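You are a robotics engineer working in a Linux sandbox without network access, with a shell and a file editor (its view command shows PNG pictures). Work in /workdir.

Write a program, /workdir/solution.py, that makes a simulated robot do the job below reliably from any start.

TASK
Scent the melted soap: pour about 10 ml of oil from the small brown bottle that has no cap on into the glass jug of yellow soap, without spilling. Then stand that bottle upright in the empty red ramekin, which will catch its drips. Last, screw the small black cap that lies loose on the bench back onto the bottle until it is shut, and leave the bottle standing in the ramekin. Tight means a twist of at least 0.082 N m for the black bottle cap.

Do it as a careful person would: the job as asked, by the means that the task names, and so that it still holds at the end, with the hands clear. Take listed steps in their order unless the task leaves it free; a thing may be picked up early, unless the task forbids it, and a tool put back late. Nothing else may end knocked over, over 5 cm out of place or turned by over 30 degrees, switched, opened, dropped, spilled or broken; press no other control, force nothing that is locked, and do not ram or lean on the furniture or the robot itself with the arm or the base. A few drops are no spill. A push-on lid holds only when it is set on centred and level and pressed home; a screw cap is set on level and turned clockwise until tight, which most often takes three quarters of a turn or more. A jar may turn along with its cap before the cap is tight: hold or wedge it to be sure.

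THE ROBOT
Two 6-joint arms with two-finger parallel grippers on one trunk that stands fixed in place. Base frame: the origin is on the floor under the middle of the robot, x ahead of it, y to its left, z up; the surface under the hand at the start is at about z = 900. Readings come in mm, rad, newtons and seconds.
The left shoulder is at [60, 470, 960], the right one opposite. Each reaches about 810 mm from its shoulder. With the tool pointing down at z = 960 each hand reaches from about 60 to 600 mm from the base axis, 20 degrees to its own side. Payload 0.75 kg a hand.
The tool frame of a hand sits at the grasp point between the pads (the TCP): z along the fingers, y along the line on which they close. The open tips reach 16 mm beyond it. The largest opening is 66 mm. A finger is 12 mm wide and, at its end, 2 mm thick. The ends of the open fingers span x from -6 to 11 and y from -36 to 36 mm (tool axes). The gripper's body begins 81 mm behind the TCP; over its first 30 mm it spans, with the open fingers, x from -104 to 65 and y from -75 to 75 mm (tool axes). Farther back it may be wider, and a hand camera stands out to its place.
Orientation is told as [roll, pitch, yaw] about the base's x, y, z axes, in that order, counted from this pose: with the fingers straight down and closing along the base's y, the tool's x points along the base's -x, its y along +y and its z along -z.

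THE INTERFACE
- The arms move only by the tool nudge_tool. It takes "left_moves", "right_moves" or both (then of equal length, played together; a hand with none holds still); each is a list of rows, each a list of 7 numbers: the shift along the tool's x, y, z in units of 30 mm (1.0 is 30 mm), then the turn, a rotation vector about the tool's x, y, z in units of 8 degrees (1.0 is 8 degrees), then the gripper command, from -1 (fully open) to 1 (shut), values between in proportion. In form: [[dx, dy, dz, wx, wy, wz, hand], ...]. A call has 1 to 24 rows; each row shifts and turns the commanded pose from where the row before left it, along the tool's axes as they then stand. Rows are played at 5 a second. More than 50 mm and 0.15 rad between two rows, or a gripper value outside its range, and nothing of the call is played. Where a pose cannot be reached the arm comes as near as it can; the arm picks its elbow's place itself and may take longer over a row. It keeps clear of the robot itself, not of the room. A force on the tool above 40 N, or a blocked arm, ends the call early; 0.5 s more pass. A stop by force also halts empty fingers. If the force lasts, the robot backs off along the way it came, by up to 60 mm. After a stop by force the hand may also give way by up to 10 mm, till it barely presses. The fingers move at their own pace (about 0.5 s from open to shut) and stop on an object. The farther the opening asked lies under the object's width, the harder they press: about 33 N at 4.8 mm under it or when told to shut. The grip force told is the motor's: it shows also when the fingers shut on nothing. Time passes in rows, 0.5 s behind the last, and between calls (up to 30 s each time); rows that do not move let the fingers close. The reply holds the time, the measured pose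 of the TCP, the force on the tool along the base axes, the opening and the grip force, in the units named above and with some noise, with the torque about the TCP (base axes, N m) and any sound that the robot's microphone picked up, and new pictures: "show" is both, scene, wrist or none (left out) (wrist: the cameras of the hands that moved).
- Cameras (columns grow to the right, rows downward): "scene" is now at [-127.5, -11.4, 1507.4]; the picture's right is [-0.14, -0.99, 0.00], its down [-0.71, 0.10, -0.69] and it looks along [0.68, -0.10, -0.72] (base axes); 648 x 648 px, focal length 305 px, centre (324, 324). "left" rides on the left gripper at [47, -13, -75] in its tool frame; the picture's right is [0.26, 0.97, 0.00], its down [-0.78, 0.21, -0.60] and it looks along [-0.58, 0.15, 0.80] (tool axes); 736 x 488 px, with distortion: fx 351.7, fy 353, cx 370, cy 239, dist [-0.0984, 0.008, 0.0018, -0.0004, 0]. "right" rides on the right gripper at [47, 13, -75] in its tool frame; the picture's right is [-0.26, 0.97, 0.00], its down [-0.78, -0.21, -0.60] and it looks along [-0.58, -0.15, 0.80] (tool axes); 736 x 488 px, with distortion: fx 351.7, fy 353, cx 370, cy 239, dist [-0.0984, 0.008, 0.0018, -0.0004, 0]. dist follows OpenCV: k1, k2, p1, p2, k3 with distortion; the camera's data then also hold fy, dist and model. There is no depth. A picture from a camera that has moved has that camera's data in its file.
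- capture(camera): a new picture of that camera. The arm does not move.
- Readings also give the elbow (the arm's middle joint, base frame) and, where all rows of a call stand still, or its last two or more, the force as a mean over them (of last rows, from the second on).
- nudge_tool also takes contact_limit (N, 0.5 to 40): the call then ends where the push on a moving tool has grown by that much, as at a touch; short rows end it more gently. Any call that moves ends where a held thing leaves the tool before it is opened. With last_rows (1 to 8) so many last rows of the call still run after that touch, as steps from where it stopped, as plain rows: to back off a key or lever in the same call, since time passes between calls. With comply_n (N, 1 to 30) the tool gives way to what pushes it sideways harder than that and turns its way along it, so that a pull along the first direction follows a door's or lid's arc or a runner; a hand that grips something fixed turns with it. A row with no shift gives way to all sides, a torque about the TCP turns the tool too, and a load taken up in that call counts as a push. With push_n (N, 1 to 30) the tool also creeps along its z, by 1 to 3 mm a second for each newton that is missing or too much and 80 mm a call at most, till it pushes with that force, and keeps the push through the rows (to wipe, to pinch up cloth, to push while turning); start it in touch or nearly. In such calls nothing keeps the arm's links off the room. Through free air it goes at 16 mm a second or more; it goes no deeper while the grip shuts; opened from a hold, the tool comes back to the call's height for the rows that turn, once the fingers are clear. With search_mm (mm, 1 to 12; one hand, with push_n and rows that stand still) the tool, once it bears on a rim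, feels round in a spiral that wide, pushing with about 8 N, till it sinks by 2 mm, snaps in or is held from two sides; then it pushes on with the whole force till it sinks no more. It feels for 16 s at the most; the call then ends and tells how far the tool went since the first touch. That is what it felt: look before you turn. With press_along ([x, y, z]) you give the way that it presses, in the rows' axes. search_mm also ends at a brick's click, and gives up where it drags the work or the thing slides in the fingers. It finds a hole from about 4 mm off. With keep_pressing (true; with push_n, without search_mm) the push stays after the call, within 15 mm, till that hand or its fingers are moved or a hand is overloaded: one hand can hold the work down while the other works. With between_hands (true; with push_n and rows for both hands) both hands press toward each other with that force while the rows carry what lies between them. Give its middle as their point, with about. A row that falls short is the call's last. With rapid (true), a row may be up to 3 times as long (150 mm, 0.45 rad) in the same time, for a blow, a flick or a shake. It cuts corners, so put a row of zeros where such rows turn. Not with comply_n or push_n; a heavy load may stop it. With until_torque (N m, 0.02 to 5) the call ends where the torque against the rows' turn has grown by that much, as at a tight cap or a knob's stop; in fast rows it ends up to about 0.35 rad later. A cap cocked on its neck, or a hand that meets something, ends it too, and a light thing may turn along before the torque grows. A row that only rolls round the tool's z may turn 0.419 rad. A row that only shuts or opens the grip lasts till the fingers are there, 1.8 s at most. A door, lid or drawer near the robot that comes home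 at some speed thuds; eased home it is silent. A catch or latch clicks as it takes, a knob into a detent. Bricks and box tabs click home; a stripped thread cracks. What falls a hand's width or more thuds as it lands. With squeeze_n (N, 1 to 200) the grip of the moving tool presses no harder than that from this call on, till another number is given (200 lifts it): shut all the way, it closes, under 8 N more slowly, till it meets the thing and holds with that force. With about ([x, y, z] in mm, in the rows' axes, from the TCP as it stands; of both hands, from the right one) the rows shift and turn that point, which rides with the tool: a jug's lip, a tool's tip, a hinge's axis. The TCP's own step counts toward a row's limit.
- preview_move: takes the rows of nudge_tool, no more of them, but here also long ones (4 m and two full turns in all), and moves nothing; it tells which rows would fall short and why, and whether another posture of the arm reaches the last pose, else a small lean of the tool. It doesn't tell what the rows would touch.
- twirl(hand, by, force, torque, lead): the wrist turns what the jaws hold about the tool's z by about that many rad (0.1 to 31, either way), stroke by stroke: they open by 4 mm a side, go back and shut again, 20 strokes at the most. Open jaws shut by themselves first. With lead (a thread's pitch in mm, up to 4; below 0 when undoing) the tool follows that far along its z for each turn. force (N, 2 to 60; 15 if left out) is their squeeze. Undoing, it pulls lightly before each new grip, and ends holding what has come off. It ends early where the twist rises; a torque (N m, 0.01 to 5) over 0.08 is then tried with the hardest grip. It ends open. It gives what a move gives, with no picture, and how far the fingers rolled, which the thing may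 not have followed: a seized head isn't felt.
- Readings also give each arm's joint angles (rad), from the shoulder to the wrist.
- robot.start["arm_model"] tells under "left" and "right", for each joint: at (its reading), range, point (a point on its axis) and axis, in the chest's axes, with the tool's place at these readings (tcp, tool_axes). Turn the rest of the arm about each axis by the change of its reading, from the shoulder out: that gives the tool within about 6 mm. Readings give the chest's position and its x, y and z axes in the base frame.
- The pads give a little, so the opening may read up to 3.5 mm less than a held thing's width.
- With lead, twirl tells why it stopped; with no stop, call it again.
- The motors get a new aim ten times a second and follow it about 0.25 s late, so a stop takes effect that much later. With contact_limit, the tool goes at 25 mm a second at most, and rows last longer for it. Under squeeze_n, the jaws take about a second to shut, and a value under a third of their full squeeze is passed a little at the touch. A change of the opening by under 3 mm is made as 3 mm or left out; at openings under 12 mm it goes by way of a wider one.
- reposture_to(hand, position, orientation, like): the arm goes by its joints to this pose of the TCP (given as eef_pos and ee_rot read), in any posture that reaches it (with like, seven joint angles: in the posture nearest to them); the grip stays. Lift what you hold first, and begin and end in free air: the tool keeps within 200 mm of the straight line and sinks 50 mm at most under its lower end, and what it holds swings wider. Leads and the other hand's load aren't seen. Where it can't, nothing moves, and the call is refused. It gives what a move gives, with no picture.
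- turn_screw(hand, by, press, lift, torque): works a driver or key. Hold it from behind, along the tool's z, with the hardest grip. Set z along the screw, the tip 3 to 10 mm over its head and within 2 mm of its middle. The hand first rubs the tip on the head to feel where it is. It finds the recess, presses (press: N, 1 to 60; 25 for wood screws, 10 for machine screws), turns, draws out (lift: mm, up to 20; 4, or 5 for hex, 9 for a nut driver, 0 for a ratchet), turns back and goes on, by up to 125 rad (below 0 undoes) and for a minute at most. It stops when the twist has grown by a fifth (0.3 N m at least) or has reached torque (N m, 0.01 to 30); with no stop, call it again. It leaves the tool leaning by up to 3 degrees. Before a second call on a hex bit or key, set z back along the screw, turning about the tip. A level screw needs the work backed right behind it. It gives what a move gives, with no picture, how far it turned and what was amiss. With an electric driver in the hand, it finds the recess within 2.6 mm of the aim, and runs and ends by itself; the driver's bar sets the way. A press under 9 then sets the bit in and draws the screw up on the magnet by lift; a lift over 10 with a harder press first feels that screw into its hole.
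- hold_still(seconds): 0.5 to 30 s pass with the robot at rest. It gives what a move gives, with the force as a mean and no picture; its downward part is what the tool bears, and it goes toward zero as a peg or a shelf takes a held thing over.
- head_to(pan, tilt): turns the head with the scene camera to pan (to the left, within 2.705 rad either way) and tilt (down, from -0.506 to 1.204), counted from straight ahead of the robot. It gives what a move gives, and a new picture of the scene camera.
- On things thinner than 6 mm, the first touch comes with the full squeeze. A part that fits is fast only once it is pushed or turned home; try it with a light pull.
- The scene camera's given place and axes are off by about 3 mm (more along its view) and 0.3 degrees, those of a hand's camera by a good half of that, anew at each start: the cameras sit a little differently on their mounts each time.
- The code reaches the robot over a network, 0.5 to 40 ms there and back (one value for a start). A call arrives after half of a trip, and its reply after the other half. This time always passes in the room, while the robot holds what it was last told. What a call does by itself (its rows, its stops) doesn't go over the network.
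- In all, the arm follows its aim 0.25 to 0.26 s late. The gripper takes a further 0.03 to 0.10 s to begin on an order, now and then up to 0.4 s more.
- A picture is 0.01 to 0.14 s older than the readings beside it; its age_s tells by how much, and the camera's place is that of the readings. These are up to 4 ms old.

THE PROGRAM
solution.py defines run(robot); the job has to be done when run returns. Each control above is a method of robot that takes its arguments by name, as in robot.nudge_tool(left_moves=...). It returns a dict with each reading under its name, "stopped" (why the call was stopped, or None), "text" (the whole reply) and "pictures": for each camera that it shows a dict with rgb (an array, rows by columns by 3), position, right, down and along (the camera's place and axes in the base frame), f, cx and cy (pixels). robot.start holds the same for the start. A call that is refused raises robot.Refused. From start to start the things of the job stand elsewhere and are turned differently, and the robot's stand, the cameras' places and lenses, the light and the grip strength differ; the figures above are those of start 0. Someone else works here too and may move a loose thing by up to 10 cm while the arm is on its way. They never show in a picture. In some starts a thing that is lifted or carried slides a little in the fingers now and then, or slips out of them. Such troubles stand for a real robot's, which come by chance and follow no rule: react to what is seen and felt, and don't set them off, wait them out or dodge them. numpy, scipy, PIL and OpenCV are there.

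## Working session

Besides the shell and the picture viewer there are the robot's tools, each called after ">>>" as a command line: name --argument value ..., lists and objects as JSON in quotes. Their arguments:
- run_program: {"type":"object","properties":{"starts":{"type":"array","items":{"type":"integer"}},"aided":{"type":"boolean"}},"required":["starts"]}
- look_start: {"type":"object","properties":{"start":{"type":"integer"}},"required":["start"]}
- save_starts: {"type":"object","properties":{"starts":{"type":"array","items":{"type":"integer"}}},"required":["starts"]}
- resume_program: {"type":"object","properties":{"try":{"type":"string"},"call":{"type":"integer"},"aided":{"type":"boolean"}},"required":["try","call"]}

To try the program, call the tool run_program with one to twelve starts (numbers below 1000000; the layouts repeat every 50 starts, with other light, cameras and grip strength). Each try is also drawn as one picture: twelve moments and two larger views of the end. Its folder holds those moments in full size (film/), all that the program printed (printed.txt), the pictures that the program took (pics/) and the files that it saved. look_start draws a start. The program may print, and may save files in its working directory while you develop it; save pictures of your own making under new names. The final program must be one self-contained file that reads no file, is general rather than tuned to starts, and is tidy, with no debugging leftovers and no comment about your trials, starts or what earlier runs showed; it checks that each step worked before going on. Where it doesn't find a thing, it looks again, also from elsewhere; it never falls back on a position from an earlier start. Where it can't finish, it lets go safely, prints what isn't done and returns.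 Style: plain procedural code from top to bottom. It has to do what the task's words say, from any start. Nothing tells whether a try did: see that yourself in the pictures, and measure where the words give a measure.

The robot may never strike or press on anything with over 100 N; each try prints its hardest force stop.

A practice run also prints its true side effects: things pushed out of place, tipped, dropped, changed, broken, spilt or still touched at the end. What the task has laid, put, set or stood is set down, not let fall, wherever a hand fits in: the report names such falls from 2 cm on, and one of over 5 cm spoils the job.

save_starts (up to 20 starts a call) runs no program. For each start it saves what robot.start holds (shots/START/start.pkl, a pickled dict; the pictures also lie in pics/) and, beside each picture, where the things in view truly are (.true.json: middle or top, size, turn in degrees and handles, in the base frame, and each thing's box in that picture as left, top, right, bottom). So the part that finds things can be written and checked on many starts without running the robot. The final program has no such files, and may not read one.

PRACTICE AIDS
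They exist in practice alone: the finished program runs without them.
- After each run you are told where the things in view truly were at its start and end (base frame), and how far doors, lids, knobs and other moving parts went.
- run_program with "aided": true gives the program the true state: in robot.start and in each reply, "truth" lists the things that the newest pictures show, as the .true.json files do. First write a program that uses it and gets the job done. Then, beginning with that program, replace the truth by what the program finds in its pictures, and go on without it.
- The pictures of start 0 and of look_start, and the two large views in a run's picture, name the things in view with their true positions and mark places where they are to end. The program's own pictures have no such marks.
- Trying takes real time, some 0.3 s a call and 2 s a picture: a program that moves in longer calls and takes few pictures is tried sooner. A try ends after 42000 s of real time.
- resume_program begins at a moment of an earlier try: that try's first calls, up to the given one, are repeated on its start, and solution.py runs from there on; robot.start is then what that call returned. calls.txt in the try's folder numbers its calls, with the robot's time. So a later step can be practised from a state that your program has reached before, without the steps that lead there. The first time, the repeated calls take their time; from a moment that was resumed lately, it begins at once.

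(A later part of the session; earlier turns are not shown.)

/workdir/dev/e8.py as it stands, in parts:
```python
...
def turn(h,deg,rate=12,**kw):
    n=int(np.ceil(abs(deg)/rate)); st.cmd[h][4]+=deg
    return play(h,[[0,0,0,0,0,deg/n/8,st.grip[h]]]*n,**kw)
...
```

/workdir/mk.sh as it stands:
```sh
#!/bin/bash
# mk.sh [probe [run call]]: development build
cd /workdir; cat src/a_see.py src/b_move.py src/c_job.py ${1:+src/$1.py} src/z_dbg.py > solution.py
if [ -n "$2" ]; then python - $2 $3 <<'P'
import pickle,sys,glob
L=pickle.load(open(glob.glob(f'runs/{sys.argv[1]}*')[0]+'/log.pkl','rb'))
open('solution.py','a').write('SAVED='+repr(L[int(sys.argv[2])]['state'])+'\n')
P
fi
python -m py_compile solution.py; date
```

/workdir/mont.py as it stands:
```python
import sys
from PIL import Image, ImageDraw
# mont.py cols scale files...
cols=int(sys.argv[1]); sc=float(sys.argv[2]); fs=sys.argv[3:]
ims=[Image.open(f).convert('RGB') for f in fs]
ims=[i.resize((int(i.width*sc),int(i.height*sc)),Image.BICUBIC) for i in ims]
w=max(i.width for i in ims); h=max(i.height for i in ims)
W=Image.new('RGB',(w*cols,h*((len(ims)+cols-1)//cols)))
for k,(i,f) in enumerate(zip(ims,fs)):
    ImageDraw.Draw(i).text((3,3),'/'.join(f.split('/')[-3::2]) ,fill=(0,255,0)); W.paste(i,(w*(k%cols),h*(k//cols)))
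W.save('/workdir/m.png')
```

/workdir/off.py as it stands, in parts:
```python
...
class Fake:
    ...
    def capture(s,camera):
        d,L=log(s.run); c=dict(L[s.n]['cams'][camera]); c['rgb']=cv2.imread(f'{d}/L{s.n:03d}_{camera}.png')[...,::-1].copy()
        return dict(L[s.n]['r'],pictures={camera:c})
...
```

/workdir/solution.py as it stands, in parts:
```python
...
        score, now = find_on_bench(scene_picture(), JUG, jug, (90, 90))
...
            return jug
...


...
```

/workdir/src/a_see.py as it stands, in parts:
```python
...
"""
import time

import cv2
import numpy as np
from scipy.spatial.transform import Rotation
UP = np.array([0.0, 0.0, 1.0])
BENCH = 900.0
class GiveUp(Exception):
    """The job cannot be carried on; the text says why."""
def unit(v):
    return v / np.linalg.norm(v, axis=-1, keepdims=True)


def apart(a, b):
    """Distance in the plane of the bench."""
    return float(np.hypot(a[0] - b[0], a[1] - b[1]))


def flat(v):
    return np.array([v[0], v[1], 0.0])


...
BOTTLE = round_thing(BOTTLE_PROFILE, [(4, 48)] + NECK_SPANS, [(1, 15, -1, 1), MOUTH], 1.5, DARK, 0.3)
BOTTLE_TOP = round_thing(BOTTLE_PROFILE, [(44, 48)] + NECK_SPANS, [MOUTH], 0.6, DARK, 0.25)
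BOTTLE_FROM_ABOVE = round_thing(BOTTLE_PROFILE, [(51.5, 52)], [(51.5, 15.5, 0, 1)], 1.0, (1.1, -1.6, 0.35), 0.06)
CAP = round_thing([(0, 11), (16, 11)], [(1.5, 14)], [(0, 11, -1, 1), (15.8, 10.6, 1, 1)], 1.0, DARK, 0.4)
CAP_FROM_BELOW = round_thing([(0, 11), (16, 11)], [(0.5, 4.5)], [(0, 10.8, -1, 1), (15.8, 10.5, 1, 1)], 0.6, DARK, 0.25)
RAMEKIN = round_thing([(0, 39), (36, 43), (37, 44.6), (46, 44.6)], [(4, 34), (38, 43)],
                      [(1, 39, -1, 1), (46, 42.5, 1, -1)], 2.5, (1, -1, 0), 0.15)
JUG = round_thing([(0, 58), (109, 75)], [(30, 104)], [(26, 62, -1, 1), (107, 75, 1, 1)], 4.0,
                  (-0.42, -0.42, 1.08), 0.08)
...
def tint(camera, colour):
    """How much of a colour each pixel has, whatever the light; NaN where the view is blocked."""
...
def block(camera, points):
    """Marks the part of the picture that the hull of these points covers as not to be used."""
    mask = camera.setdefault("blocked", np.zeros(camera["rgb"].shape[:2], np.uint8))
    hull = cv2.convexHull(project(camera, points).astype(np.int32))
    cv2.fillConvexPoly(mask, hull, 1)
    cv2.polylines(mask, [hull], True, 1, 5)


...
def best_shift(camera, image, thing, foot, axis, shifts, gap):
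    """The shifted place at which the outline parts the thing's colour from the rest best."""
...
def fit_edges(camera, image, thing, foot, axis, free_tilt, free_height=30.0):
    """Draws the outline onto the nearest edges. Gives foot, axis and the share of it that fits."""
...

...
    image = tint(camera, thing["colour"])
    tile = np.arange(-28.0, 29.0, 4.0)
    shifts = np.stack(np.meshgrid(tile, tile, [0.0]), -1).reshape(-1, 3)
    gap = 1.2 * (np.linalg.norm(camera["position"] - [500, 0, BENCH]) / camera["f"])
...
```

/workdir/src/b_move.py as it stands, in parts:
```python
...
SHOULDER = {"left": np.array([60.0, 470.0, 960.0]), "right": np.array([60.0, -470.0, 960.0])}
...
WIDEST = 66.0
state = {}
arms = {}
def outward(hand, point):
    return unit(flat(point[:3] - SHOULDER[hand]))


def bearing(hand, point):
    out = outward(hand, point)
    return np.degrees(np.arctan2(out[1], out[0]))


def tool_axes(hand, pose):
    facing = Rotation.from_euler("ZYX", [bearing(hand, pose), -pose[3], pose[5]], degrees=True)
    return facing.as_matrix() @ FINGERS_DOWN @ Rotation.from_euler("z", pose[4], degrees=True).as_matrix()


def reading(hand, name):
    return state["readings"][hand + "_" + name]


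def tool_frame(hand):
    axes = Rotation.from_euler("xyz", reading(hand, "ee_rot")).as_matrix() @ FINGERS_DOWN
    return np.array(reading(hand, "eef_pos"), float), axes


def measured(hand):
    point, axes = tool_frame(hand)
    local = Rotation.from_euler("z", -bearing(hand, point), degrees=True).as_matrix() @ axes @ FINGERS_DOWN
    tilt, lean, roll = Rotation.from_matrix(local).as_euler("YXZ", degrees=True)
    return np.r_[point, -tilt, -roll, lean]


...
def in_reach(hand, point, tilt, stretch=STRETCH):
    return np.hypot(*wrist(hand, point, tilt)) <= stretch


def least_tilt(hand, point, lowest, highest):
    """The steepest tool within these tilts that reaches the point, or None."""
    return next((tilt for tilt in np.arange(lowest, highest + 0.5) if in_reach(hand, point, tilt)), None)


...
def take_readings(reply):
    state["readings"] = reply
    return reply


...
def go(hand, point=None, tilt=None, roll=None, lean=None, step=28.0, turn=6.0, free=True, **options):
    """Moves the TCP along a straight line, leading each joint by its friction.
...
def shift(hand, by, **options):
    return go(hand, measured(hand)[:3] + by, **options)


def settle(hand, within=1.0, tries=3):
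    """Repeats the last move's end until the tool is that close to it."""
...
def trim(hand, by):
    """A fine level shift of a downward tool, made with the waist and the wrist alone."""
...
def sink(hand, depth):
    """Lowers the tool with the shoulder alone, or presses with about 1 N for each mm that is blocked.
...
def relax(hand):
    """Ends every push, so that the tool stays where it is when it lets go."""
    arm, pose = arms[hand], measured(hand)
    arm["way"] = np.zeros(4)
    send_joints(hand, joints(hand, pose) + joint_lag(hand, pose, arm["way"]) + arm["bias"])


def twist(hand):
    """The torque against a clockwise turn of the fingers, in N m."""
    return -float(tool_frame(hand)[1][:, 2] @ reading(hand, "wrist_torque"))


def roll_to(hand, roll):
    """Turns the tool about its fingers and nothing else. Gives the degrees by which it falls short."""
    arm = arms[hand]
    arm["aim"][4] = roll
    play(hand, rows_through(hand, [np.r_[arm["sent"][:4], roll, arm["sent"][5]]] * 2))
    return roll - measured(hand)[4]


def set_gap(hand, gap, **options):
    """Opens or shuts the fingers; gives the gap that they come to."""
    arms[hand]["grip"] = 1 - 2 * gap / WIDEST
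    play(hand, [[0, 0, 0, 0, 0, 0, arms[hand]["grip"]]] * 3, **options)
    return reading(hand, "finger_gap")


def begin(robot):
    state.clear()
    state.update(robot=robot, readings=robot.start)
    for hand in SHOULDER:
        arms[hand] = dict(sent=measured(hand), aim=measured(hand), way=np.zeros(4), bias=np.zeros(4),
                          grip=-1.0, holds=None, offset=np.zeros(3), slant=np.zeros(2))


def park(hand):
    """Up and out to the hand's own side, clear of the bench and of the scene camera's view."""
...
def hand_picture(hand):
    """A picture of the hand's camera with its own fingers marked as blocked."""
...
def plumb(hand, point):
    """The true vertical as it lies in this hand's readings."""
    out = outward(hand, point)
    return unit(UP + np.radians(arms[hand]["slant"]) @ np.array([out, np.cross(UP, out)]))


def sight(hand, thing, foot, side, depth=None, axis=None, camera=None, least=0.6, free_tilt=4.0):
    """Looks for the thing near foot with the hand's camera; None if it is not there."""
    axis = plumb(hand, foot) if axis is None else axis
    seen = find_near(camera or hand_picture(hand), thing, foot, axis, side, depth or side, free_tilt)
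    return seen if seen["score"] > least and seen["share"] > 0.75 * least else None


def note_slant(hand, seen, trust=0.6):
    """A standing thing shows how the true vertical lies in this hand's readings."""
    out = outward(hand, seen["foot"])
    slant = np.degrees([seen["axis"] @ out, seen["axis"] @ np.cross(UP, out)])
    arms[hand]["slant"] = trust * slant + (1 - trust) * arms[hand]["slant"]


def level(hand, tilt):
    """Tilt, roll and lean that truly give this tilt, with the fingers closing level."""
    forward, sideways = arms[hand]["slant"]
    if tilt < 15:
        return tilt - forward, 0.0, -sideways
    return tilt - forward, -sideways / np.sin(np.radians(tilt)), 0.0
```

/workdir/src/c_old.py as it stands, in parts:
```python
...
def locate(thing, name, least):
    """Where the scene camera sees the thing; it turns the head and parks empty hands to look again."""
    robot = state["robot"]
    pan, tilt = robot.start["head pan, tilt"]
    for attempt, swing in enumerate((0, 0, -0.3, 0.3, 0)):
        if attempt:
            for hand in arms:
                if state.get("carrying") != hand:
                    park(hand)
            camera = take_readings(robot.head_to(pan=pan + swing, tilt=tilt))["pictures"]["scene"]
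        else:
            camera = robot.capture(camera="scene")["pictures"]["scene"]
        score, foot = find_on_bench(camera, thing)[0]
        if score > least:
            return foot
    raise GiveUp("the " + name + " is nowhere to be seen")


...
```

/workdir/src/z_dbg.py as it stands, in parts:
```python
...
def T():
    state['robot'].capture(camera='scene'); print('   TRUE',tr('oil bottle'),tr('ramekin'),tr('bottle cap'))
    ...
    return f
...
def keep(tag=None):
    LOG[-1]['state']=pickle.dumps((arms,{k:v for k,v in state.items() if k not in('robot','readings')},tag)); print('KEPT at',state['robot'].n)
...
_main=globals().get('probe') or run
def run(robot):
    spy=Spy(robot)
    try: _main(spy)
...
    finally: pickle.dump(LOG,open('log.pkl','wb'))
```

View /workdir/m.png

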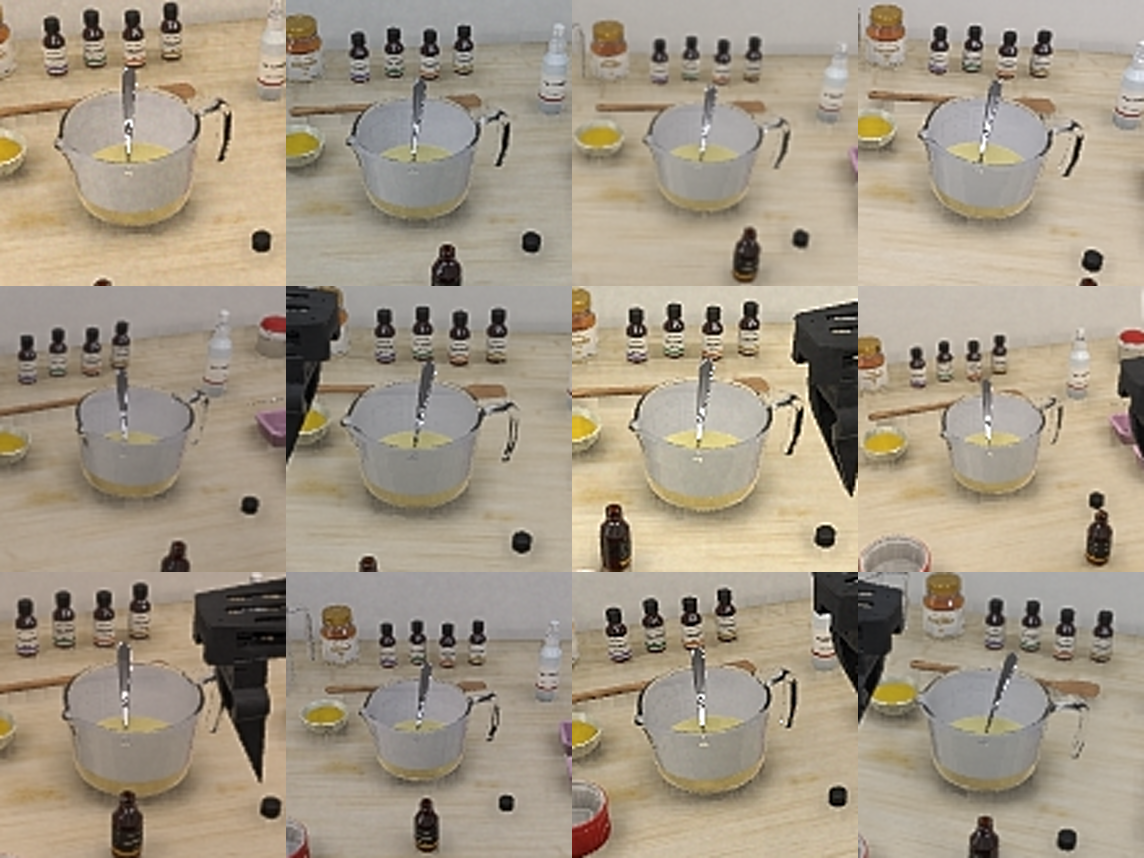

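```bash
cd /workdir && cp src/c_job.py src/c_old.py && cat > src/c_job.py <<'E'


# ---------------------------------------------------------------- finding and holding things

RAMEKIN_FLOOR, RAMEKIN_TOP, RAMEKIN_WALL = 8.0, 46.0, 42.0
BOTTLE_HEIGHT, GRIP_HEIGHT, JUG_TOP = 78.6, 44.0, 109.0
BOTTLE_GAP, CAP_GAP = 31.0, 21.3
TRIES = 4


def scene_picture():
    return state["robot"].capture(camera="scene")["pictures"]["scene"]


def locate(thing, name, least):
    """Where the scene camera sees the thing; it parks empty hands and turns the head to look again."""
    robot = state["robot"]
    pan, tilt = robot.start["head pan, tilt"]
    for swing in (None, 0, -0.3, 0.3, 0):
        if swing is None:
            camera = scene_picture()
        else:
            for hand in arms:
                if not arms[hand]["holds"]:
                    park(hand)
            camera = take_readings(robot.head_to(pan=pan + swing, tilt=tilt))["pictures"]["scene"]
        score, foot = find_on_bench(camera, thing)[0]
        if score > least:
            return foot
    raise GiveUp("the " + name + " is nowhere to be seen")


def find_bottle():
    return locate(BOTTLE, "open bottle", 0.8)


def find_jug():
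    return locate(JUG, "jug", 0.65)


def find_ramekin():
    return locate(RAMEKIN, "ramekin", 0.6)


def find_cap():
    return locate(CAP, "loose cap", 0.86)


def in_tool(hand, seen):
    point, axes = tool_frame(hand)
    return dict(foot=axes.T @ (seen["foot"] - point), axis=axes.T @ seen["axis"])


def in_base(hand, held):
    point, axes = tool_frame(hand)
    return dict(foot=point + axes @ held["foot"], axis=axes @ held["axis"])


def block_round(camera, thing, radius, low, high):
    """Blocks what a cylinder on the thing's axis covers."""
    across = unit(np.cross(thing["axis"], thing["foot"] - camera["position"]))
    angle = np.linspace(0, 2 * np.pi, 24)[:, None]
    ring = thing["foot"] + radius * (np.cos(angle) * across + np.sin(angle) * np.cross(thing["axis"], across))
    block(camera, np.r_[ring + low * thing["axis"], ring + high * thing["axis"]])


def sight_held(hand, thing, held, gap):
    """Where the thing now lies in the fingers; None if it is no longer there."""
    if abs(reading(hand, "finger_gap") - gap) > 3:
        return None
    was, camera = in_base(hand, held), hand_picture(hand)
    for side, free_tilt in ((4, 4), (12, 15)):
        seen = sight(hand, thing, was["foot"], side, axis=was["axis"], camera=camera, least=0.5, free_tilt=free_tilt)
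        if seen:
            return in_tool(hand, seen)
    return None


def let_go(hand, gap, back=60.0):
    """Opens the fingers and takes them up and back from the thing."""
    set_gap(hand, gap)
    arms[hand]["holds"] = None
    pose = measured(hand)
    out = outward(hand, pose)
    slide = 0 if pose[3] < 15 else 1
    shift(hand, 30 * UP - 20 * slide * out, step=10)
    shift(hand, 60 * UP - back * out, step=20)


def free_spot(hand, distance, angle, others):
    """A place at that distance from the shoulder, near that bearing and clear of the other things."""
    angles = np.radians(angle + np.array([0, 4, -4, 8, -8, 12, -12, 16, -16, -20]))
    spots = [np.r_[SHOULDER[hand][:2] + distance * np.array([np.cos(a), np.sin(a)]), BENCH] for a in angles]
    return max(spots, key=lambda spot: min([0] + [apart(spot, other) - room for other, room in others]))


# ---------------------------------------------------------------- the bottle and the oil

ML_PER_DEGREE = 1.07
DOSE = 10.0


def grasp_bottle(hand, place, tilt):
    """One try at gripping and lifting the standing bottle. Gives its pose in the tool, or None."""
    out = outward(hand, place)
    set_gap(hand, WIDEST)
    foot = place + arms[hand]["offset"]
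    go(hand, foot - 105 * out + 150 * UP, *level(hand, tilt))
    go(hand, foot - 105 * out + 105 * UP)
    seen = sight(hand, BOTTLE, foot, 44, 32)
    for back, height, side in ((50, 72, 16), (18, 52, 8), (-3, GRIP_HEIGHT, 6)):
        if not seen:
            return None
        note_slant(hand, seen)
        go(hand, seen["foot"] + height * seen["axis"] - (back + 6) * out, *level(hand, tilt), step=16)
        if back < 0:
            settle(hand, 1.5, 2)
        seen = sight(hand, BOTTLE, seen["foot"], side)
    if not seen:
        return None
    arms[hand]["offset"] = seen["foot"] - place
    held = in_tool(hand, seen)
    if abs(set_gap(hand, 0) - BOTTLE_GAP) > 3:
        return None
    shift(hand, 14 * UP, step=7)
    return sight_held(hand, BOTTLE, held, BOTTLE_GAP)


def take_bottle():
    """Picks the bottle up with the hand that is nearer to the jug. Gives that hand."""
    for _ in range(TRIES):
        jug, place = find_jug(), find_bottle()
        hand = min(arms, key=lambda side: max(apart(jug, SHOULDER[side]) - 50, apart(place, SHOULDER[side])))
        arms[hand]["holds"] = grasp_bottle(hand, place, least_tilt(hand, place + GRIP_HEIGHT * UP, 47, 62) or 62)
        if arms[hand]["holds"]:
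            shift(hand, 50 * UP, step=16)
            shift(hand, 90 * UP - 60 * outward(hand, place))
            return hand
        let_go(hand, WIDEST)
        park(hand)
    raise GiveUp("the bottle could not be picked up")


def held_bottle(hand):
    """Looks how the bottle lies in the fingers now, since it may slide."""
    if abs(reading(hand, "finger_gap") - BOTTLE_GAP) > 5:
        arms[hand]["holds"] = None
        raise GiveUp("the bottle slipped out of the fingers")
    arms[hand]["holds"] = sight_held(hand, BOTTLE, arms[hand]["holds"], BOTTLE_GAP) or arms[hand]["holds"]
    return arms[hand]["holds"]


def bottle_tilt(hand, held, pose):
    return np.degrees(np.arccos(tool_axes(hand, pose) @ held["axis"] @ plumb(hand, pose)))


def roll_for(hand, held, pose, tilt):
    """The roll that tilts the bottle so far, with the camera coming out on top."""
    rolls = np.arange(0.0, 166.0) * (1 if hand == "right" else -1)
    tilts = [bottle_tilt(hand, held, np.r_[pose[:4], roll, pose[5]]) for roll in rolls]
    return np.interp(tilt, np.maximum.accumulate(tilts), rolls)


def tip_to(hand, held, tilt):
    roll_to(hand, roll_for(hand, held, measured(hand), tilt))


def pouring_pose(hand, held, jug):
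    """The pose, still unrolled, from which a roll brings the bottle's mouth over the near half of the jug."""
    foot = jug + arms[hand]["offset"]
    pose = np.r_[foot + (JUG_TOP + 55) * UP, level(hand, 70)[0], 0, 0]
    pose[4] = roll_for(hand, held, pose, 85)
    mouth = flat(tool_axes(hand, pose) @ (held["foot"] + BOTTLE_HEIGHT * held["axis"]))
    pose[:3] -= 20 * outward(hand, foot) + mouth
    for _ in range(5):
        if in_reach(hand, pose, pose[3]):
            return pose
        pose[:3] -= 5 * outward(hand, foot)
    raise GiveUp("the jug is out of reach")


def over_jug(hand):
    """Brings the bottle over the jug, and follows the jug if it is moved meanwhile."""
    for _ in range(TRIES):
        go(hand, np.r_[(SHOULDER[hand] + 400 * outward(hand, measured(hand)))[:2], 1090])
        jug = find_jug()
        pose = pouring_pose(hand, held_bottle(hand), jug)
        go(hand, pose[:3] + 25 * UP - 70 * outward(hand, pose), pose[3])
        go(hand, pose[:3], step=16)
        score, now = best_place(scene_picture(), JUG, jug, 120)
        if apart(now, jug) < 20:
            return jug
    raise GiveUp("the jug does not stay where it is seen")


def oil_runs(hand, held):
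    """Whether oil leaves the bottle: only then do pictures of a still hand differ under its mouth."""
    pictures = []
    for pause in (0, 0.15, 0.3):
        time.sleep(pause)
        pictures.append(hand_picture(hand))
    camera, bottle = pictures[-1], in_base(hand, held)
    block_round(camera, bottle, 17.2, 0, 53)
    block_round(camera, bottle, 9.2, 50, BOTTLE_HEIGHT - 0.3)
    below = dict(camera, blocked=np.zeros_like(camera["blocked"]))
    block_round(below, dict(foot=bottle["foot"] + (BOTTLE_HEIGHT - 3) * bottle["axis"], axis=-UP), 15, 0, 60)
    zone = (below["blocked"] > 0) & (camera["blocked"] == 0)
    images = [np.log(cv2.GaussianBlur(picture["rgb"].astype(np.float32), (0, 0), 1.2) + 40) for picture in pictures]
    images = [image - np.median(image[zone], 0) for image in images]
    brightest = np.max([cv2.erode(image, None) for image in images], 0)
    darkest = np.min([cv2.dilate(image, None) for image in images], 0)
    return float((brightest - darkest)[zone].max())


def pour(hand):
    """Tips the bottle till the oil is seen to run, then on by the angle that lets out the dose."""
    over_jug(hand)
    held = held_bottle(hand)
    tip_to(hand, held, 55)
    held = held_bottle(hand)
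    for tilt in np.arange(66.0, 100.0, 1.5):
        tip_to(hand, held, tilt)
        stir = oil_runs(hand, held)
        print('   stir', tilt, round(bottle_tilt(hand, held, measured(hand)), 1), round(stir, 3))
        if stir > 0.04:
            break
    else:
        tip_to(hand, held, 40)
        raise GiveUp("no oil was seen to leave the bottle")
    first = bottle_tilt(hand, held, measured(hand))
    for share in (0.35, 0.7, 1.0):
        tip_to(hand, held, first + share * DOSE / ML_PER_DEGREE)
        take_readings(state["robot"].hold_still(seconds=2))
    take_readings(state["robot"].hold_still(seconds=5))
    print('   poured', first, bottle_tilt(hand, held, measured(hand))); T()
    tip_to(hand, held, 45)
    take_readings(state["robot"].hold_still(seconds=2))
    shift(hand, 20 * UP - 25 * outward(hand, measured(hand)), roll=0, step=12, turn=5)
    go(hand, np.r_[(SHOULDER[hand] + 400 * outward(hand, measured(hand)))[:2], 1090], *level(hand, 47))


def set_bottle_down(hand, place, aside):
    """One try at standing the bottle in the ramekin, that far from its middle. False if it is not seen there."""
    tilt = np.degrees(np.arccos(-held_bottle(hand)["axis"][2]))
    out = outward(hand, place)
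    foot = place + arms[hand]["offset"]
    go(hand, foot - 75 * out + 135 * UP, *level(hand, tilt))
    for back, side in ((30, 40), (0, 10)):
        held, camera = held_bottle(hand), hand_picture(hand)
        block_round(camera, in_base(hand, held), 17.5, 0, BOTTLE_HEIGHT)
        seen = sight(hand, RAMEKIN, foot, side, camera=camera, least=0.4, free_tilt=2)
        if not seen:
            return False
        foot = seen["foot"]
        shift(hand, foot + aside - back * out + 62 * UP - in_base(hand, held)["foot"], step=16)
    shift(hand, foot + aside + 20 * UP - in_base(hand, held)["foot"], step=12)
    held = held_bottle(hand)
    shift(hand, foot + aside + (RAMEKIN_FLOOR - 2) * UP - in_base(hand, held)["foot"], step=4, free=False)
    for _ in range(4):
        if sink(hand, 4) < 2:
            break
    relax(hand)
    let_go(hand, 46)
    return True


def stand_bottle(hand, slider):
    """Stands the bottle in the ramekin, a little away from the side on which the slider takes its wall."""
    for _ in range(TRIES):
        go(hand, np.r_[(SHOULDER[hand] + 400 * outward(hand, measured(hand)))[:2], 1090])
        place = find_ramekin()
        if not in_reach(hand, place + 55 * UP, 55):
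            if hand == slider:
                break
            slide_ramekin(slider, work_spot())
        elif set_bottle_down(hand, place, -5 * pinch_side(slider, place)):
            park(hand)
            return
    raise GiveUp("the bottle could not be brought to the ramekin")


# ---------------------------------------------------------------- the ramekin
# The cap is turned with the fingers straight down while the other hand holds the bottle. Both arms
# can do that only near the middle of the bench's edge, so the ramekin is slid there and back again.

def work_spot():
    return free_spot("right", 495, 51, [(find_cap(), 140), (find_jug(), 210)])


def workable(place):
    return 440 < apart(place, SHOULDER["right"]) < 518 and apart(place, SHOULDER["left"]) < 730


def pinch_side(hand, place):
    return np.cross(UP, outward(hand, place)) * (1 if hand == "left" else -1)


def grasp_ramekin(hand, place, tilt):
    """One try at pinching the ramekin's wall. Gives the ramekin's middle as this hand reads it, or None."""
    out = outward(hand, place)
    foot = place + arms[hand]["offset"]
    set_gap(hand, 40)
    go(hand, foot - 95 * out + 160 * UP, *level(hand, tilt))
    go(hand, foot - 95 * out + 115 * UP)
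    seen = sight(hand, RAMEKIN, foot, 44, 32, least=0.45, free_tilt=2)
    if not seen:
        return None
    set_gap(hand, 18)
    foot = seen["foot"]
    for back, height, side in ((50, 88, 14), (14, 66, 8)):
        wall = foot + RAMEKIN_WALL * pinch_side(hand, foot)
        go(hand, wall - back * outward(hand, wall) + height * UP, step=16)
        seen = sight(hand, RAMEKIN, foot, side, least=0.45, free_tilt=2)
        if seen:
            foot = seen["foot"]
        elif back > 20:
            return None
    wall = foot + RAMEKIN_WALL * pinch_side(hand, foot + RAMEKIN_WALL * pinch_side(hand, foot))
    go(hand, wall + (RAMEKIN_TOP - 1) * UP - 7 * outward(hand, wall), step=10)
    settle(hand, 1.5, 1)
    arms[hand]["offset"] = foot - place
    return foot if 1.5 < set_gap(hand, 0) < 11 else None


def slide_ramekin(hand, goal):
    """Slides the ramekin over the bench to the goal."""
    for _ in range(TRIES):
        place = find_ramekin()
        if apart(place, goal) < 20:
            return
        tilt = max(least_tilt(hand, spot + 50 * UP, 42, 65) or 65 for spot in (place, goal))
        foot = grasp_ramekin(hand, place, tilt)
        if foot is not None:
            pinch = wall = measured(hand)[:3]
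            for _ in range(3):
                turned = Rotation.from_euler("z", bearing(hand, wall) - bearing(hand, pinch), degrees=True)
                wall = foot + goal - place + turned.apply(pinch - foot)
            go(hand, wall, step=12, free=False)
            shift(hand, -3 * UP, step=3, free=False)
            relax(hand)
        let_go(hand, 18)
        park(hand)
    raise GiveUp("the ramekin could not be slid")


# ---------------------------------------------------------------- the cap

THREAD_PITCH = 2.6
TIGHT = 0.16


def grasp_cap(hand, place, tilt):
    """One try at gripping the cap by its upper half and lifting it. Gives its pose in the tool, or None."""
    foot = place + arms[hand]["offset"]
    back = -np.sin(np.radians(tilt)) * outward(hand, foot)
    away = back + np.cos(np.radians(tilt)) * UP
    set_gap(hand, 46)
    go(hand, foot + 70 * away + 70 * UP - 30 * outward(hand, foot), max(tilt, 10), 0, 0)
    go(hand, foot + 65 * away + 10 * UP - 10 * outward(hand, foot), *level(hand, tilt))
    seen = sight(hand, CAP, foot, 44, 24, least=0.7)
    for distance, side in ((36, 12), (22, 6), (12, 4)):
        if not seen:
            return None
        foot = seen["foot"]
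        go(hand, foot + 10 * seen["axis"] + distance * (back + away[2] * seen["axis"]), *level(hand, tilt), step=side + 2)
        if distance < 20:
            settle(hand)
        seen = sight(hand, CAP, foot, side, least=0.6)
        if seen and distance > 20:
            note_slant(hand, seen)
    if not seen:
        return None
    arms[hand]["offset"] = measured(hand)[:3] - 10 * UP - 12 * away - place
    held = in_tool(hand, seen)
    if abs(set_gap(hand, 0) - CAP_GAP) > 2:
        return None
    shift(hand, 12 * UP, step=6)
    return sight_held(hand, CAP, held, CAP_GAP)


def fetch_cap(hand, ramekin):
    """Moves a cap that downward fingers do not reach to a nearer place."""
    for _ in range(TRIES):
        place = find_cap()
        if apart(place, SHOULDER[hand]) < 535:
            return
        tilt = least_tilt(hand, place + 25 * UP, 25, 55) or 55
        if grasp_cap(hand, place, tilt):
            goal = free_spot(hand, 460, 28, [(ramekin, 170)])
            shift(hand, goal - place, step=20)
            shift(hand, -9 * UP, step=4, free=False)
            for _ in range(4):
                if sink(hand, 4) < 2:
                    break
            relax(hand)
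        let_go(hand, 40)
        park(hand)
    raise GiveUp("the cap could not be brought within reach")


def take_cap(hand, ramekin):
    """Picks the cap up with the fingers along its axis."""
    for _ in range(TRIES):
        fetch_cap(hand, ramekin)
        arms[hand]["holds"] = grasp_cap(hand, find_cap(), 0)
        if arms[hand]["holds"]:
            park(hand)
            return
        let_go(hand, 46)
        park(hand)
    raise GiveUp("the cap could not be picked up")


def grasp_standing_bottle(hand, place):
    """One try at gripping the bottle just over the ramekin's rim, with the hand nearly level.
    Gives its pose in the tool, or None."""
    out = outward(hand, place)
    foot = place + arms[hand]["offset"] + RAMEKIN_FLOOR * UP
    set_gap(hand, 58)
    go(hand, foot - 120 * out + 150 * UP, *level(hand, 55))
    go(hand, foot - 90 * out + 90 * UP)
    seen = sight(hand, BOTTLE_TOP, foot, 36, 24)
    for back, height, tilt, side in ((60, 66, 68, 12), (26, 54, 75, 10), (8, 48, 75, 4)):
        if not seen:
            return None
        note_slant(hand, seen)
        go(hand, seen["foot"] + height * seen["axis"] - back * out, *level(hand, tilt), step=12)
        if back < 10:
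            settle(hand, 1.2, 2)
        seen = sight(hand, BOTTLE_TOP, seen["foot"], side, least=0.5)
    if not seen:
        return None
    held = in_tool(hand, seen)
    set_gap(hand, 0)
    return sight_held(hand, BOTTLE_TOP, held, BOTTLE_GAP)


def steady_bottle(holder):
    """Takes hold of the standing bottle so that it cannot turn. Gives the ramekin's place."""
    for _ in range(TRIES):
        place = find_ramekin()
        arms[holder]["holds"] = grasp_standing_bottle(holder, place)
        if arms[holder]["holds"]:
            return place
        let_go(holder, 58)
        park(holder)
    raise GiveUp("the bottle could not be held in the ramekin")


def bring_cap(hand, place, roll):
    """Brings the held cap 10 mm over the bottle's mouth by the hand's own camera."""
    foot = place + arms[hand]["offset"] + RAMEKIN_FLOOR * UP
    tilt, _, lean = level(hand, 0)
    go(hand, foot + 160 * UP, tilt, roll, lean)
    shift(hand, -14 * UP - 12 * tool_frame(hand)[1][:, 0])
    for gap, side in ((26, 36), (10, 8)):
        seen = sight(hand, BOTTLE_FROM_ABOVE, foot, side, 0.7 * side, least=0.5, free_tilt=0.5)
        if not seen:
            return False
        foot = seen["foot"]
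        shift(hand, foot + (BOTTLE_HEIGHT + gap) * seen["axis"] - in_base(hand, arms[hand]["holds"])["foot"], step=10)
    return True


def sight_cap(holder, offset, side):
    """The cap's opening from the bottle's mouth, as the holding hand sees it, and the line of sight."""
    camera, bottle = hand_picture(holder), in_base(holder, arms[holder]["holds"])
    block_round(camera, bottle, 8.3, 60, BOTTLE_HEIGHT)
    mouth = bottle["foot"] + BOTTLE_HEIGHT * bottle["axis"]
    seen = sight(holder, CAP_FROM_BELOW, mouth + offset, side, 8, bottle["axis"], camera, 0.55, 1.5)
    return seen and (seen["foot"] - mouth, unit(seen["foot"] - camera["position"]))


def set_cap_on(hand, holder):
    """Centres the cap over the neck and lets it sink on. False if it stays on the rim."""
    offset = 10 * UP
    for side in (10, 4, 4):
        seen = sight_cap(holder, offset, side)
        if not seen:
            return False
        offset = seen[0]
        if apart(offset, UP) < 0.7:
            break
        trim(hand, -flat(offset))
        offset = offset[2] * UP
    rim, roll = measured(hand)[2] - offset[2], arms[hand]["sent"][4]
    for attempt in range(10):
        while sink(hand, 6) > 2.5 and measured(hand)[2] > rim - 12:
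            pass
        if attempt == 0 and measured(hand)[2] > rim - 4.5:
            rim = measured(hand)[2]
        if attempt and measured(hand)[2] > rim - 4.5:
            roll_to(hand, roll - 30)
            roll_to(hand, roll)
        print('   sunk', attempt, round(measured(hand)[2] - rim, 1))
        if measured(hand)[2] < rim - 4.5:
            return True
        seen = sight_cap(holder, 0 * UP, 6)
        if not seen:
            return False
        offset, line = seen
        trim(hand, line * offset[2] / line[2] - offset)
    return False


def steady_twist(hand):
    """The twist as a mean of several readings."""
    twists = [twist(hand)]
    for _ in range(3):
        take_readings(state["robot"].hold_still(seconds=0.5))
        twists.append(twist(hand))
    return np.mean(twists)


def screw_down(hand):
    """Turns the cap clockwise in quarter turns till the twist has grown by TIGHT. Gives the degrees turned."""
    middle = roll = arms[hand]["sent"][4]
    seat, turned, free = measured(hand)[:3], 0.0, []
    while turned < 900:
        if roll > middle + 40:
            relax(hand)
            set_gap(hand, 31)
            roll = middle - 45
            roll_to(hand, roll)
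            trim(hand, flat(seat - measured(hand)[:3]))
            sink(hand, max(measured(hand)[2] - seat[2] + 1 + THREAD_PITCH * turned / 360, 0.1))
            if abs(set_gap(hand, 0) - CAP_GAP) > 2:
                raise GiveUp("the fingers lost the cap on the neck")
            sink(hand, 3)
            print('   regrip', turned, (measured(hand)[:3] - seat).round(1), np.round(free[-6:], 2).tolist())
        step = 6 if len(free) > 3 and twist(hand) > np.median(free) + 0.05 else 15
        roll, turned = roll + step, turned + step
        roll_to(hand, roll)
        if len(free) > 3 and twist(hand) > np.median(free) + TIGHT - 0.04:
            firm = steady_twist(hand)
            print('   firm', turned, round(firm, 3), round(np.median(free), 3))
            if firm > np.median(free) + TIGHT:
                roll_to(hand, roll - 2)
                return turned
        free.append(twist(hand))
    raise GiveUp("the cap does not come tight")


def cap_bottle(hand, holder):
    take_cap(hand, find_ramekin())
    place = steady_bottle(holder)
    T(); keep(place)
    for _ in range(TRIES):
        if bring_cap(hand, place, bearing(hand, place) - bearing(holder, place)) and set_cap_on(hand, holder):
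            break
        shift(hand, 50 * UP, step=12)
    else:
        raise GiveUp("the cap could not be set on the neck")
    T(); keep(place)
    screw_down(hand)
    relax(hand)
    let_go(hand, 34, back=30)
    park(hand)
    print('   closed', sight_cap(holder, -12 * UP, 4)); T()
    relax(holder)
    let_go(holder, 58)
    park(holder)


def run(robot):
    begin(robot)
    for hand in arms:
        park(hand)
    pourer = take_bottle()
    T(); keep(pourer)
    pour(pourer)
    T(); keep(pourer)
    home = find_ramekin()
    slider = "left" if apart(home, SHOULDER["left"]) < 725 else "right"
    if slider != pourer and not workable(home):
        slide_ramekin(slider, work_spot())
    T(); keep((pourer, slider, home))
    stand_bottle(pourer, slider)
    T(); keep((pourer, slider, home))
    fetch_cap("right", work_spot())
    if not workable(find_ramekin()):
        slide_ramekin(slider, work_spot())
    T(); keep((pourer, slider, home))
    cap_bottle("right", "left")
    keep((pourer, slider, home))
    slide_ramekin(slider, home)
    T()
E
python - <<'E'
import re
s=open('/workdir/src/a_see.py').read()
s=s.replace('import cv2\n','import time\n\nimport cv2\n')
s=s.replace('''def find_on_bench(camera, thing):
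    """Places on the front of the bench that look like the thing, as (score, foot), best first."""
    image = tint(camera, thing["colour"])
    tile = np.arange(-28.0, 29.0, 4.0)
    shifts = np.stack(np.meshgrid(tile, tile, [0.0]), -1).reshape(-1, 3)
    gap = 1.2 * (np.linalg.norm(camera["position"] - [500, 0, BENCH]) / camera["f"])
    found = [best_shift(camera, image, thing, np.array([x, y, BENCH]), UP, shifts, gap)
             for x in np.arange(280.0, 830.0, 60.0) for y in np.arange(-540.0, 480.0, 60.0)]
    places = []
    for foot, score in sorted(found, key=lambda place: -place[1])[:8]:
        if all(apart(foot, other) > 30 for _, other in places):
            places.append((score, fit_edges(camera, image, thing, foot, UP, 0.01, 0.01)[0]))
    return places''','''def find_on_bench(camera, thing, middle=(550.0, -60.0), half=(270.0, 480.0)):
    """The place on this part of the bench that looks most like the thing, as score and foot."""
    image = tint(camera, thing["colour"])
    tile = np.arange(-28.0, 29.0, 4.0)
    shifts = np.stack(np.meshgrid(tile, tile, [0.0]), -1).reshape(-1, 3)
    gap = 1.2 * (np.linalg.norm(camera["position"] - [500, 0, BENCH]) / camera["f"])
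    xs, ys = (middle[k] + np.arange(-half[k], half[k] + 1, 60.0) for k in (0, 1))
    foot, score = max((best_shift(camera, image, thing, np.array([x, y, BENCH]), UP, shifts, gap)
                       for x in xs for y in ys), key=lambda place: place[1])
    return score, fit_edges(camera, image, thing, foot, UP, 0.01, 0.01)[0]''')
open('/workdir/src/a_see.py','w').write(s)
s=open('/workdir/src/c_job.py').read()
s=s.replace('find_on_bench(camera, thing)[0]','find_on_bench(camera, thing)').replace('best_place(scene_picture(), JUG, jug, 120)','find_on_bench(scene_picture(), JUG, jug, (90, 90))')
open('/workdir/src/c_job.py','w').write(s)
s=open('/workdir/src/b_move.py').read()
s=s.replace('grip=-1.0, offset','grip=-1.0, holds=None, offset')
open('/workdir/src/b_move.py','w').write(s)
s=open('/workdir/src/z_dbg.py').read()
s=s.replace('VERB=1\n','VERB=0\n',1)
s=s.replace("def keep(tag=None):",'''_fob=find_on_bench
def find_on_bench(camera,thing,*a):
    r=_fob(camera,thing,*a); name=[n for n,v in globals().items() if v is thing and n.isupper()][0]
    print(f"   scene#{state['robot'].n} {name} {r[0]:.2f} {r[1][:2]}"); return r
def keep(tag=None):''')
s=s.replace("    try: _main(spy)\n","    try: _main(spy)\n    except GiveUp as e: print('GIVEUP',e)\n")
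open('/workdir/src/z_dbg.py','w').write(s)
E
./mk.sh
```

```text
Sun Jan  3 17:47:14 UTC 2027
```

>>> run_program --starts '[0]' --aided true

```text
start 0: the program ran to its end; ended at 131 s after 139 calls; force stops 0; side effects: ramekin was pushed out of place; lemongrass oil is still touched; picture: runs/027_start0/film.png
truly, at the start (base frame, mm): lemongrass oil bottle middle [419.0, -6.0, 939.0], turned 117.0 degrees; glass measuring jug middle [653.0, -74.0, 954.0], turned 109.0 degrees; ramekin middle [402.0, 101.0, 923.0], turned -22.0 degrees; microwave time dial middle [613.0, 615.0, 1046.0], turned to 0.0 degrees (shut 0.0, open 330.0); kitchen scale tare button middle [538.0, 320.0, 919.0], slid to -0.0 (shut 0.0, open 2.0); soap mould middle [605.0, -458.0, 914.0], turned -87.0 degrees; microwave start button middle [623.0, 594.0, 946.0], slid to -0.0 (shut 0.0, open 2.0); soap mould middle [599.0, -333.0, 914.0], turned -87.0 degrees; kitchen scale middle [621.0, 379.0, 909.0], turned -87.0 degrees; microwave stop button middle [621.0, 638.0, 946.0], slid to -0.0 (shut 0.0, open 2.0); black bottle cap middle [537.0, -190.0, 908.0], turned -87.0 degrees
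truly, at the end (base frame, mm): lemongrass oil bottle middle [320.0, -132.0, 1038.0], turned 118.0 degrees; glass measuring jug middle [653.0, -74.0, 954.0], turned 109.0 degrees; ramekin middle [365.0, -72.0, 923.0], turned -54.0 degrees; black bottle cap middle [537.0, -190.0, 908.0], turned -87.0 degrees; microwave time dial middle [613.0, 615.0, 1046.0], turned to 0.0 degrees (shut 0.0, open 330.0); soap mould middle [599.0, -333.0, 914.0], turned -87.0 degrees; stirring spoon middle [682.0, -54.0, 965.0], turned 171.0 degrees; microwave start button middle [623.0, 594.0, 946.0], slid to -0.0 (shut 0.0, open 2.0); kitchen scale middle [621.0, 379.0, 909.0], turned -87.0 degrees; microwave stop button middle [621.0, 638.0, 946.0], slid to -0.0 (shut 0.0, open 2.0); soap mould middle [699.0, -328.0, 914.0], turned -87.0 degrees
truly, parts that move: microwave time dial turns from 0 (shut) to 330 (open) degrees: 0 at the start, 0 to 0 on the way, 0 at the end; kitchen scale tare button slides from 0 (shut) to 2 (open) mm: -0 at the start, -0 to -0 on the way, -0 at the end; microwave start button slides from 0 (shut) to 2 (open) mm: -0 at the start, -0 to -0 on the way, -0 at the end; microwave stop button slides from 0 (shut) to 2 (open) mm: -0 at the start, -0 to -0 on the way, -0 at the end; spray button slides from 0 (shut) to 6 (open) mm: -0 at the start, -0 to -0 on the way, -0 at the end
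 73.2 0.008
   stir 75.0 74.6 0.016
   stir 76.5 75.9 0.008
   stir 78.0 77.8 0.017
   stir 79.5 79.4 0.012
   stir 81.0 80.5 0.015
   stir 82.5 82.2 0.056
   poured 82.19276628535711 91.07684958730025
   TRUE oil bottle@84 [ 634.  -24. 1064.] y-10 t90 z1041 ramekin@84 [402. 101. 923.] y-22 t0 z900 bottle cap@84 [977. -28. 974.] y-89 t0 z966
   TRUE oil bottle@89 [ 386. -223. 1087.] y101 t1 z1047 ramekin@89 [402. 101. 923.] y-22 t0 z900 bottle cap@89 [ 537. -190.  908.] y-87 t0 z900
KEPT at 89
   scene#90 RAMEKIN 0.88 [403.4  99.4]
   scene#91 CAP 1.00 [ 540.1 -192.9]
   scene#92 JUG 0.89 [649.9 -56.9]
   scene#93 RAMEKIN 0.87 [403.2  98.6]
   fit#97 RAMEKIN sc=0.99 sh=0.81 foot=[391.9 105.4 909.1] d=[-11.3   6.8   9.1] ax=[0.5 0. ]
   fit#100 RAMEKIN sc=0.91 sh=0.81 foot=[398.1 102.3 904.6] d=[ 6.1 -3.1 -4.5] ax=[-0.  -0.8]
   fit#102 RAMEKIN sc=0.63 sh=0.53 foot=[394.2 103.3 906.8] d=[-3.9  1.   2.2] ax=[-0.3 -0.4]
   scene#114 RAMEKIN 0.90 [366.7 -76.8]
   TRUE oil bottle@115 [ 386. -223. 1087.] y102 t1 z1047 ramekin@115 [365. -72. 923.] y-54 t0 z900 bottle cap@115 [ 537. -190.  908.] y-87 t0 z900
KEPT at 115
   scene#117 RAMEKIN 0.90 [366.7 -76.6]
   fit#118 BOTTLE sc=0.79 sh=0.99 foot=[ 382.  -234.4 1044.9] d=[ 0.2 -0.1  0.1] ax=[ 4.4 -1.2]
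   fit#120 BOTTLE sc=0.75 sh=0.93 foot=[ 327.  -148.3  991.3] d=[-0.2  0.1  0.1] ax=[ 3.9 -1. ]
   fit#121 RAMEKIN sc=0.25 sh=0.24 foot=[386.2 -74.3 874.3] d=[ 12.   19.  -23.2] ax=[ 3.2 -0.8]
   scene#123 RAMEKIN 0.89 [366.6 -76.8]
   fit#124 BOTTLE sc=0.94 sh=0.93 foot=[ 314.6 -162.7 1041.5] d=[-0.5 -0.1 -0.1] ax=[ 4.8 -0.2]
   fit#126 BOTTLE sc=0.78 sh=0.91 foot=[ 325.4 -147.9  993.7] d=[-0.1  0.1  0.2] ax=[ 3.7 -1.4]
   fit#127 RAMEKIN sc=0.35 sh=0.28 foot=[386.2 -75.2 875.3] d=[ 12.2  18.3 -22.1] ax=[ 3.2 -0.7]
   scene#129 RAMEKIN 0.90 [366.8 -76.7]
   fit#130 BOTTLE sc=0.78 sh=0.95 foot=[ 315.9 -159.5 1043.1] d=[ 0.3  0.1 -0.1] ax=[ 4.  -0.9]
   fit#132 BOTTLE sc=0.87 sh=0.90 foot=[ 327.3 -149.3  992.7] d=[-0.1 -0.3  0.1] ax=[ 3.6 -1.8]
   fit#133 RAMEKIN sc=0.28 sh=0.24 foot=[391.7 -70.8 870.3] d=[ 17.5  22.6 -27.1] ax=[ 3.2 -0.8]
   scene#135 RAMEKIN 0.90 [366.8 -76.6]
   fit#136 BOTTLE sc=0.78 sh=0.93 foot=[ 319.8 -162.5 1042.1] d=[-0.4  0.1  1.2] ax=[ 3.8 -1. ]
   fit#138 BOTTLE sc=0.79 sh=0.90 foot=[ 324.8 -146.1  995. ] d=[ 0.2  0.2 -1.2] ax=[ 3.7 -1.3]
   fit#139 RAMEKIN sc=0.37 sh=0.40 foot=[390.8 -71.6 869.9] d=[ 16.6  21.7 -27.5] ax=[ 3.1 -0.6]
GIVEUP the bottle could not be brought to the ramekin
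```

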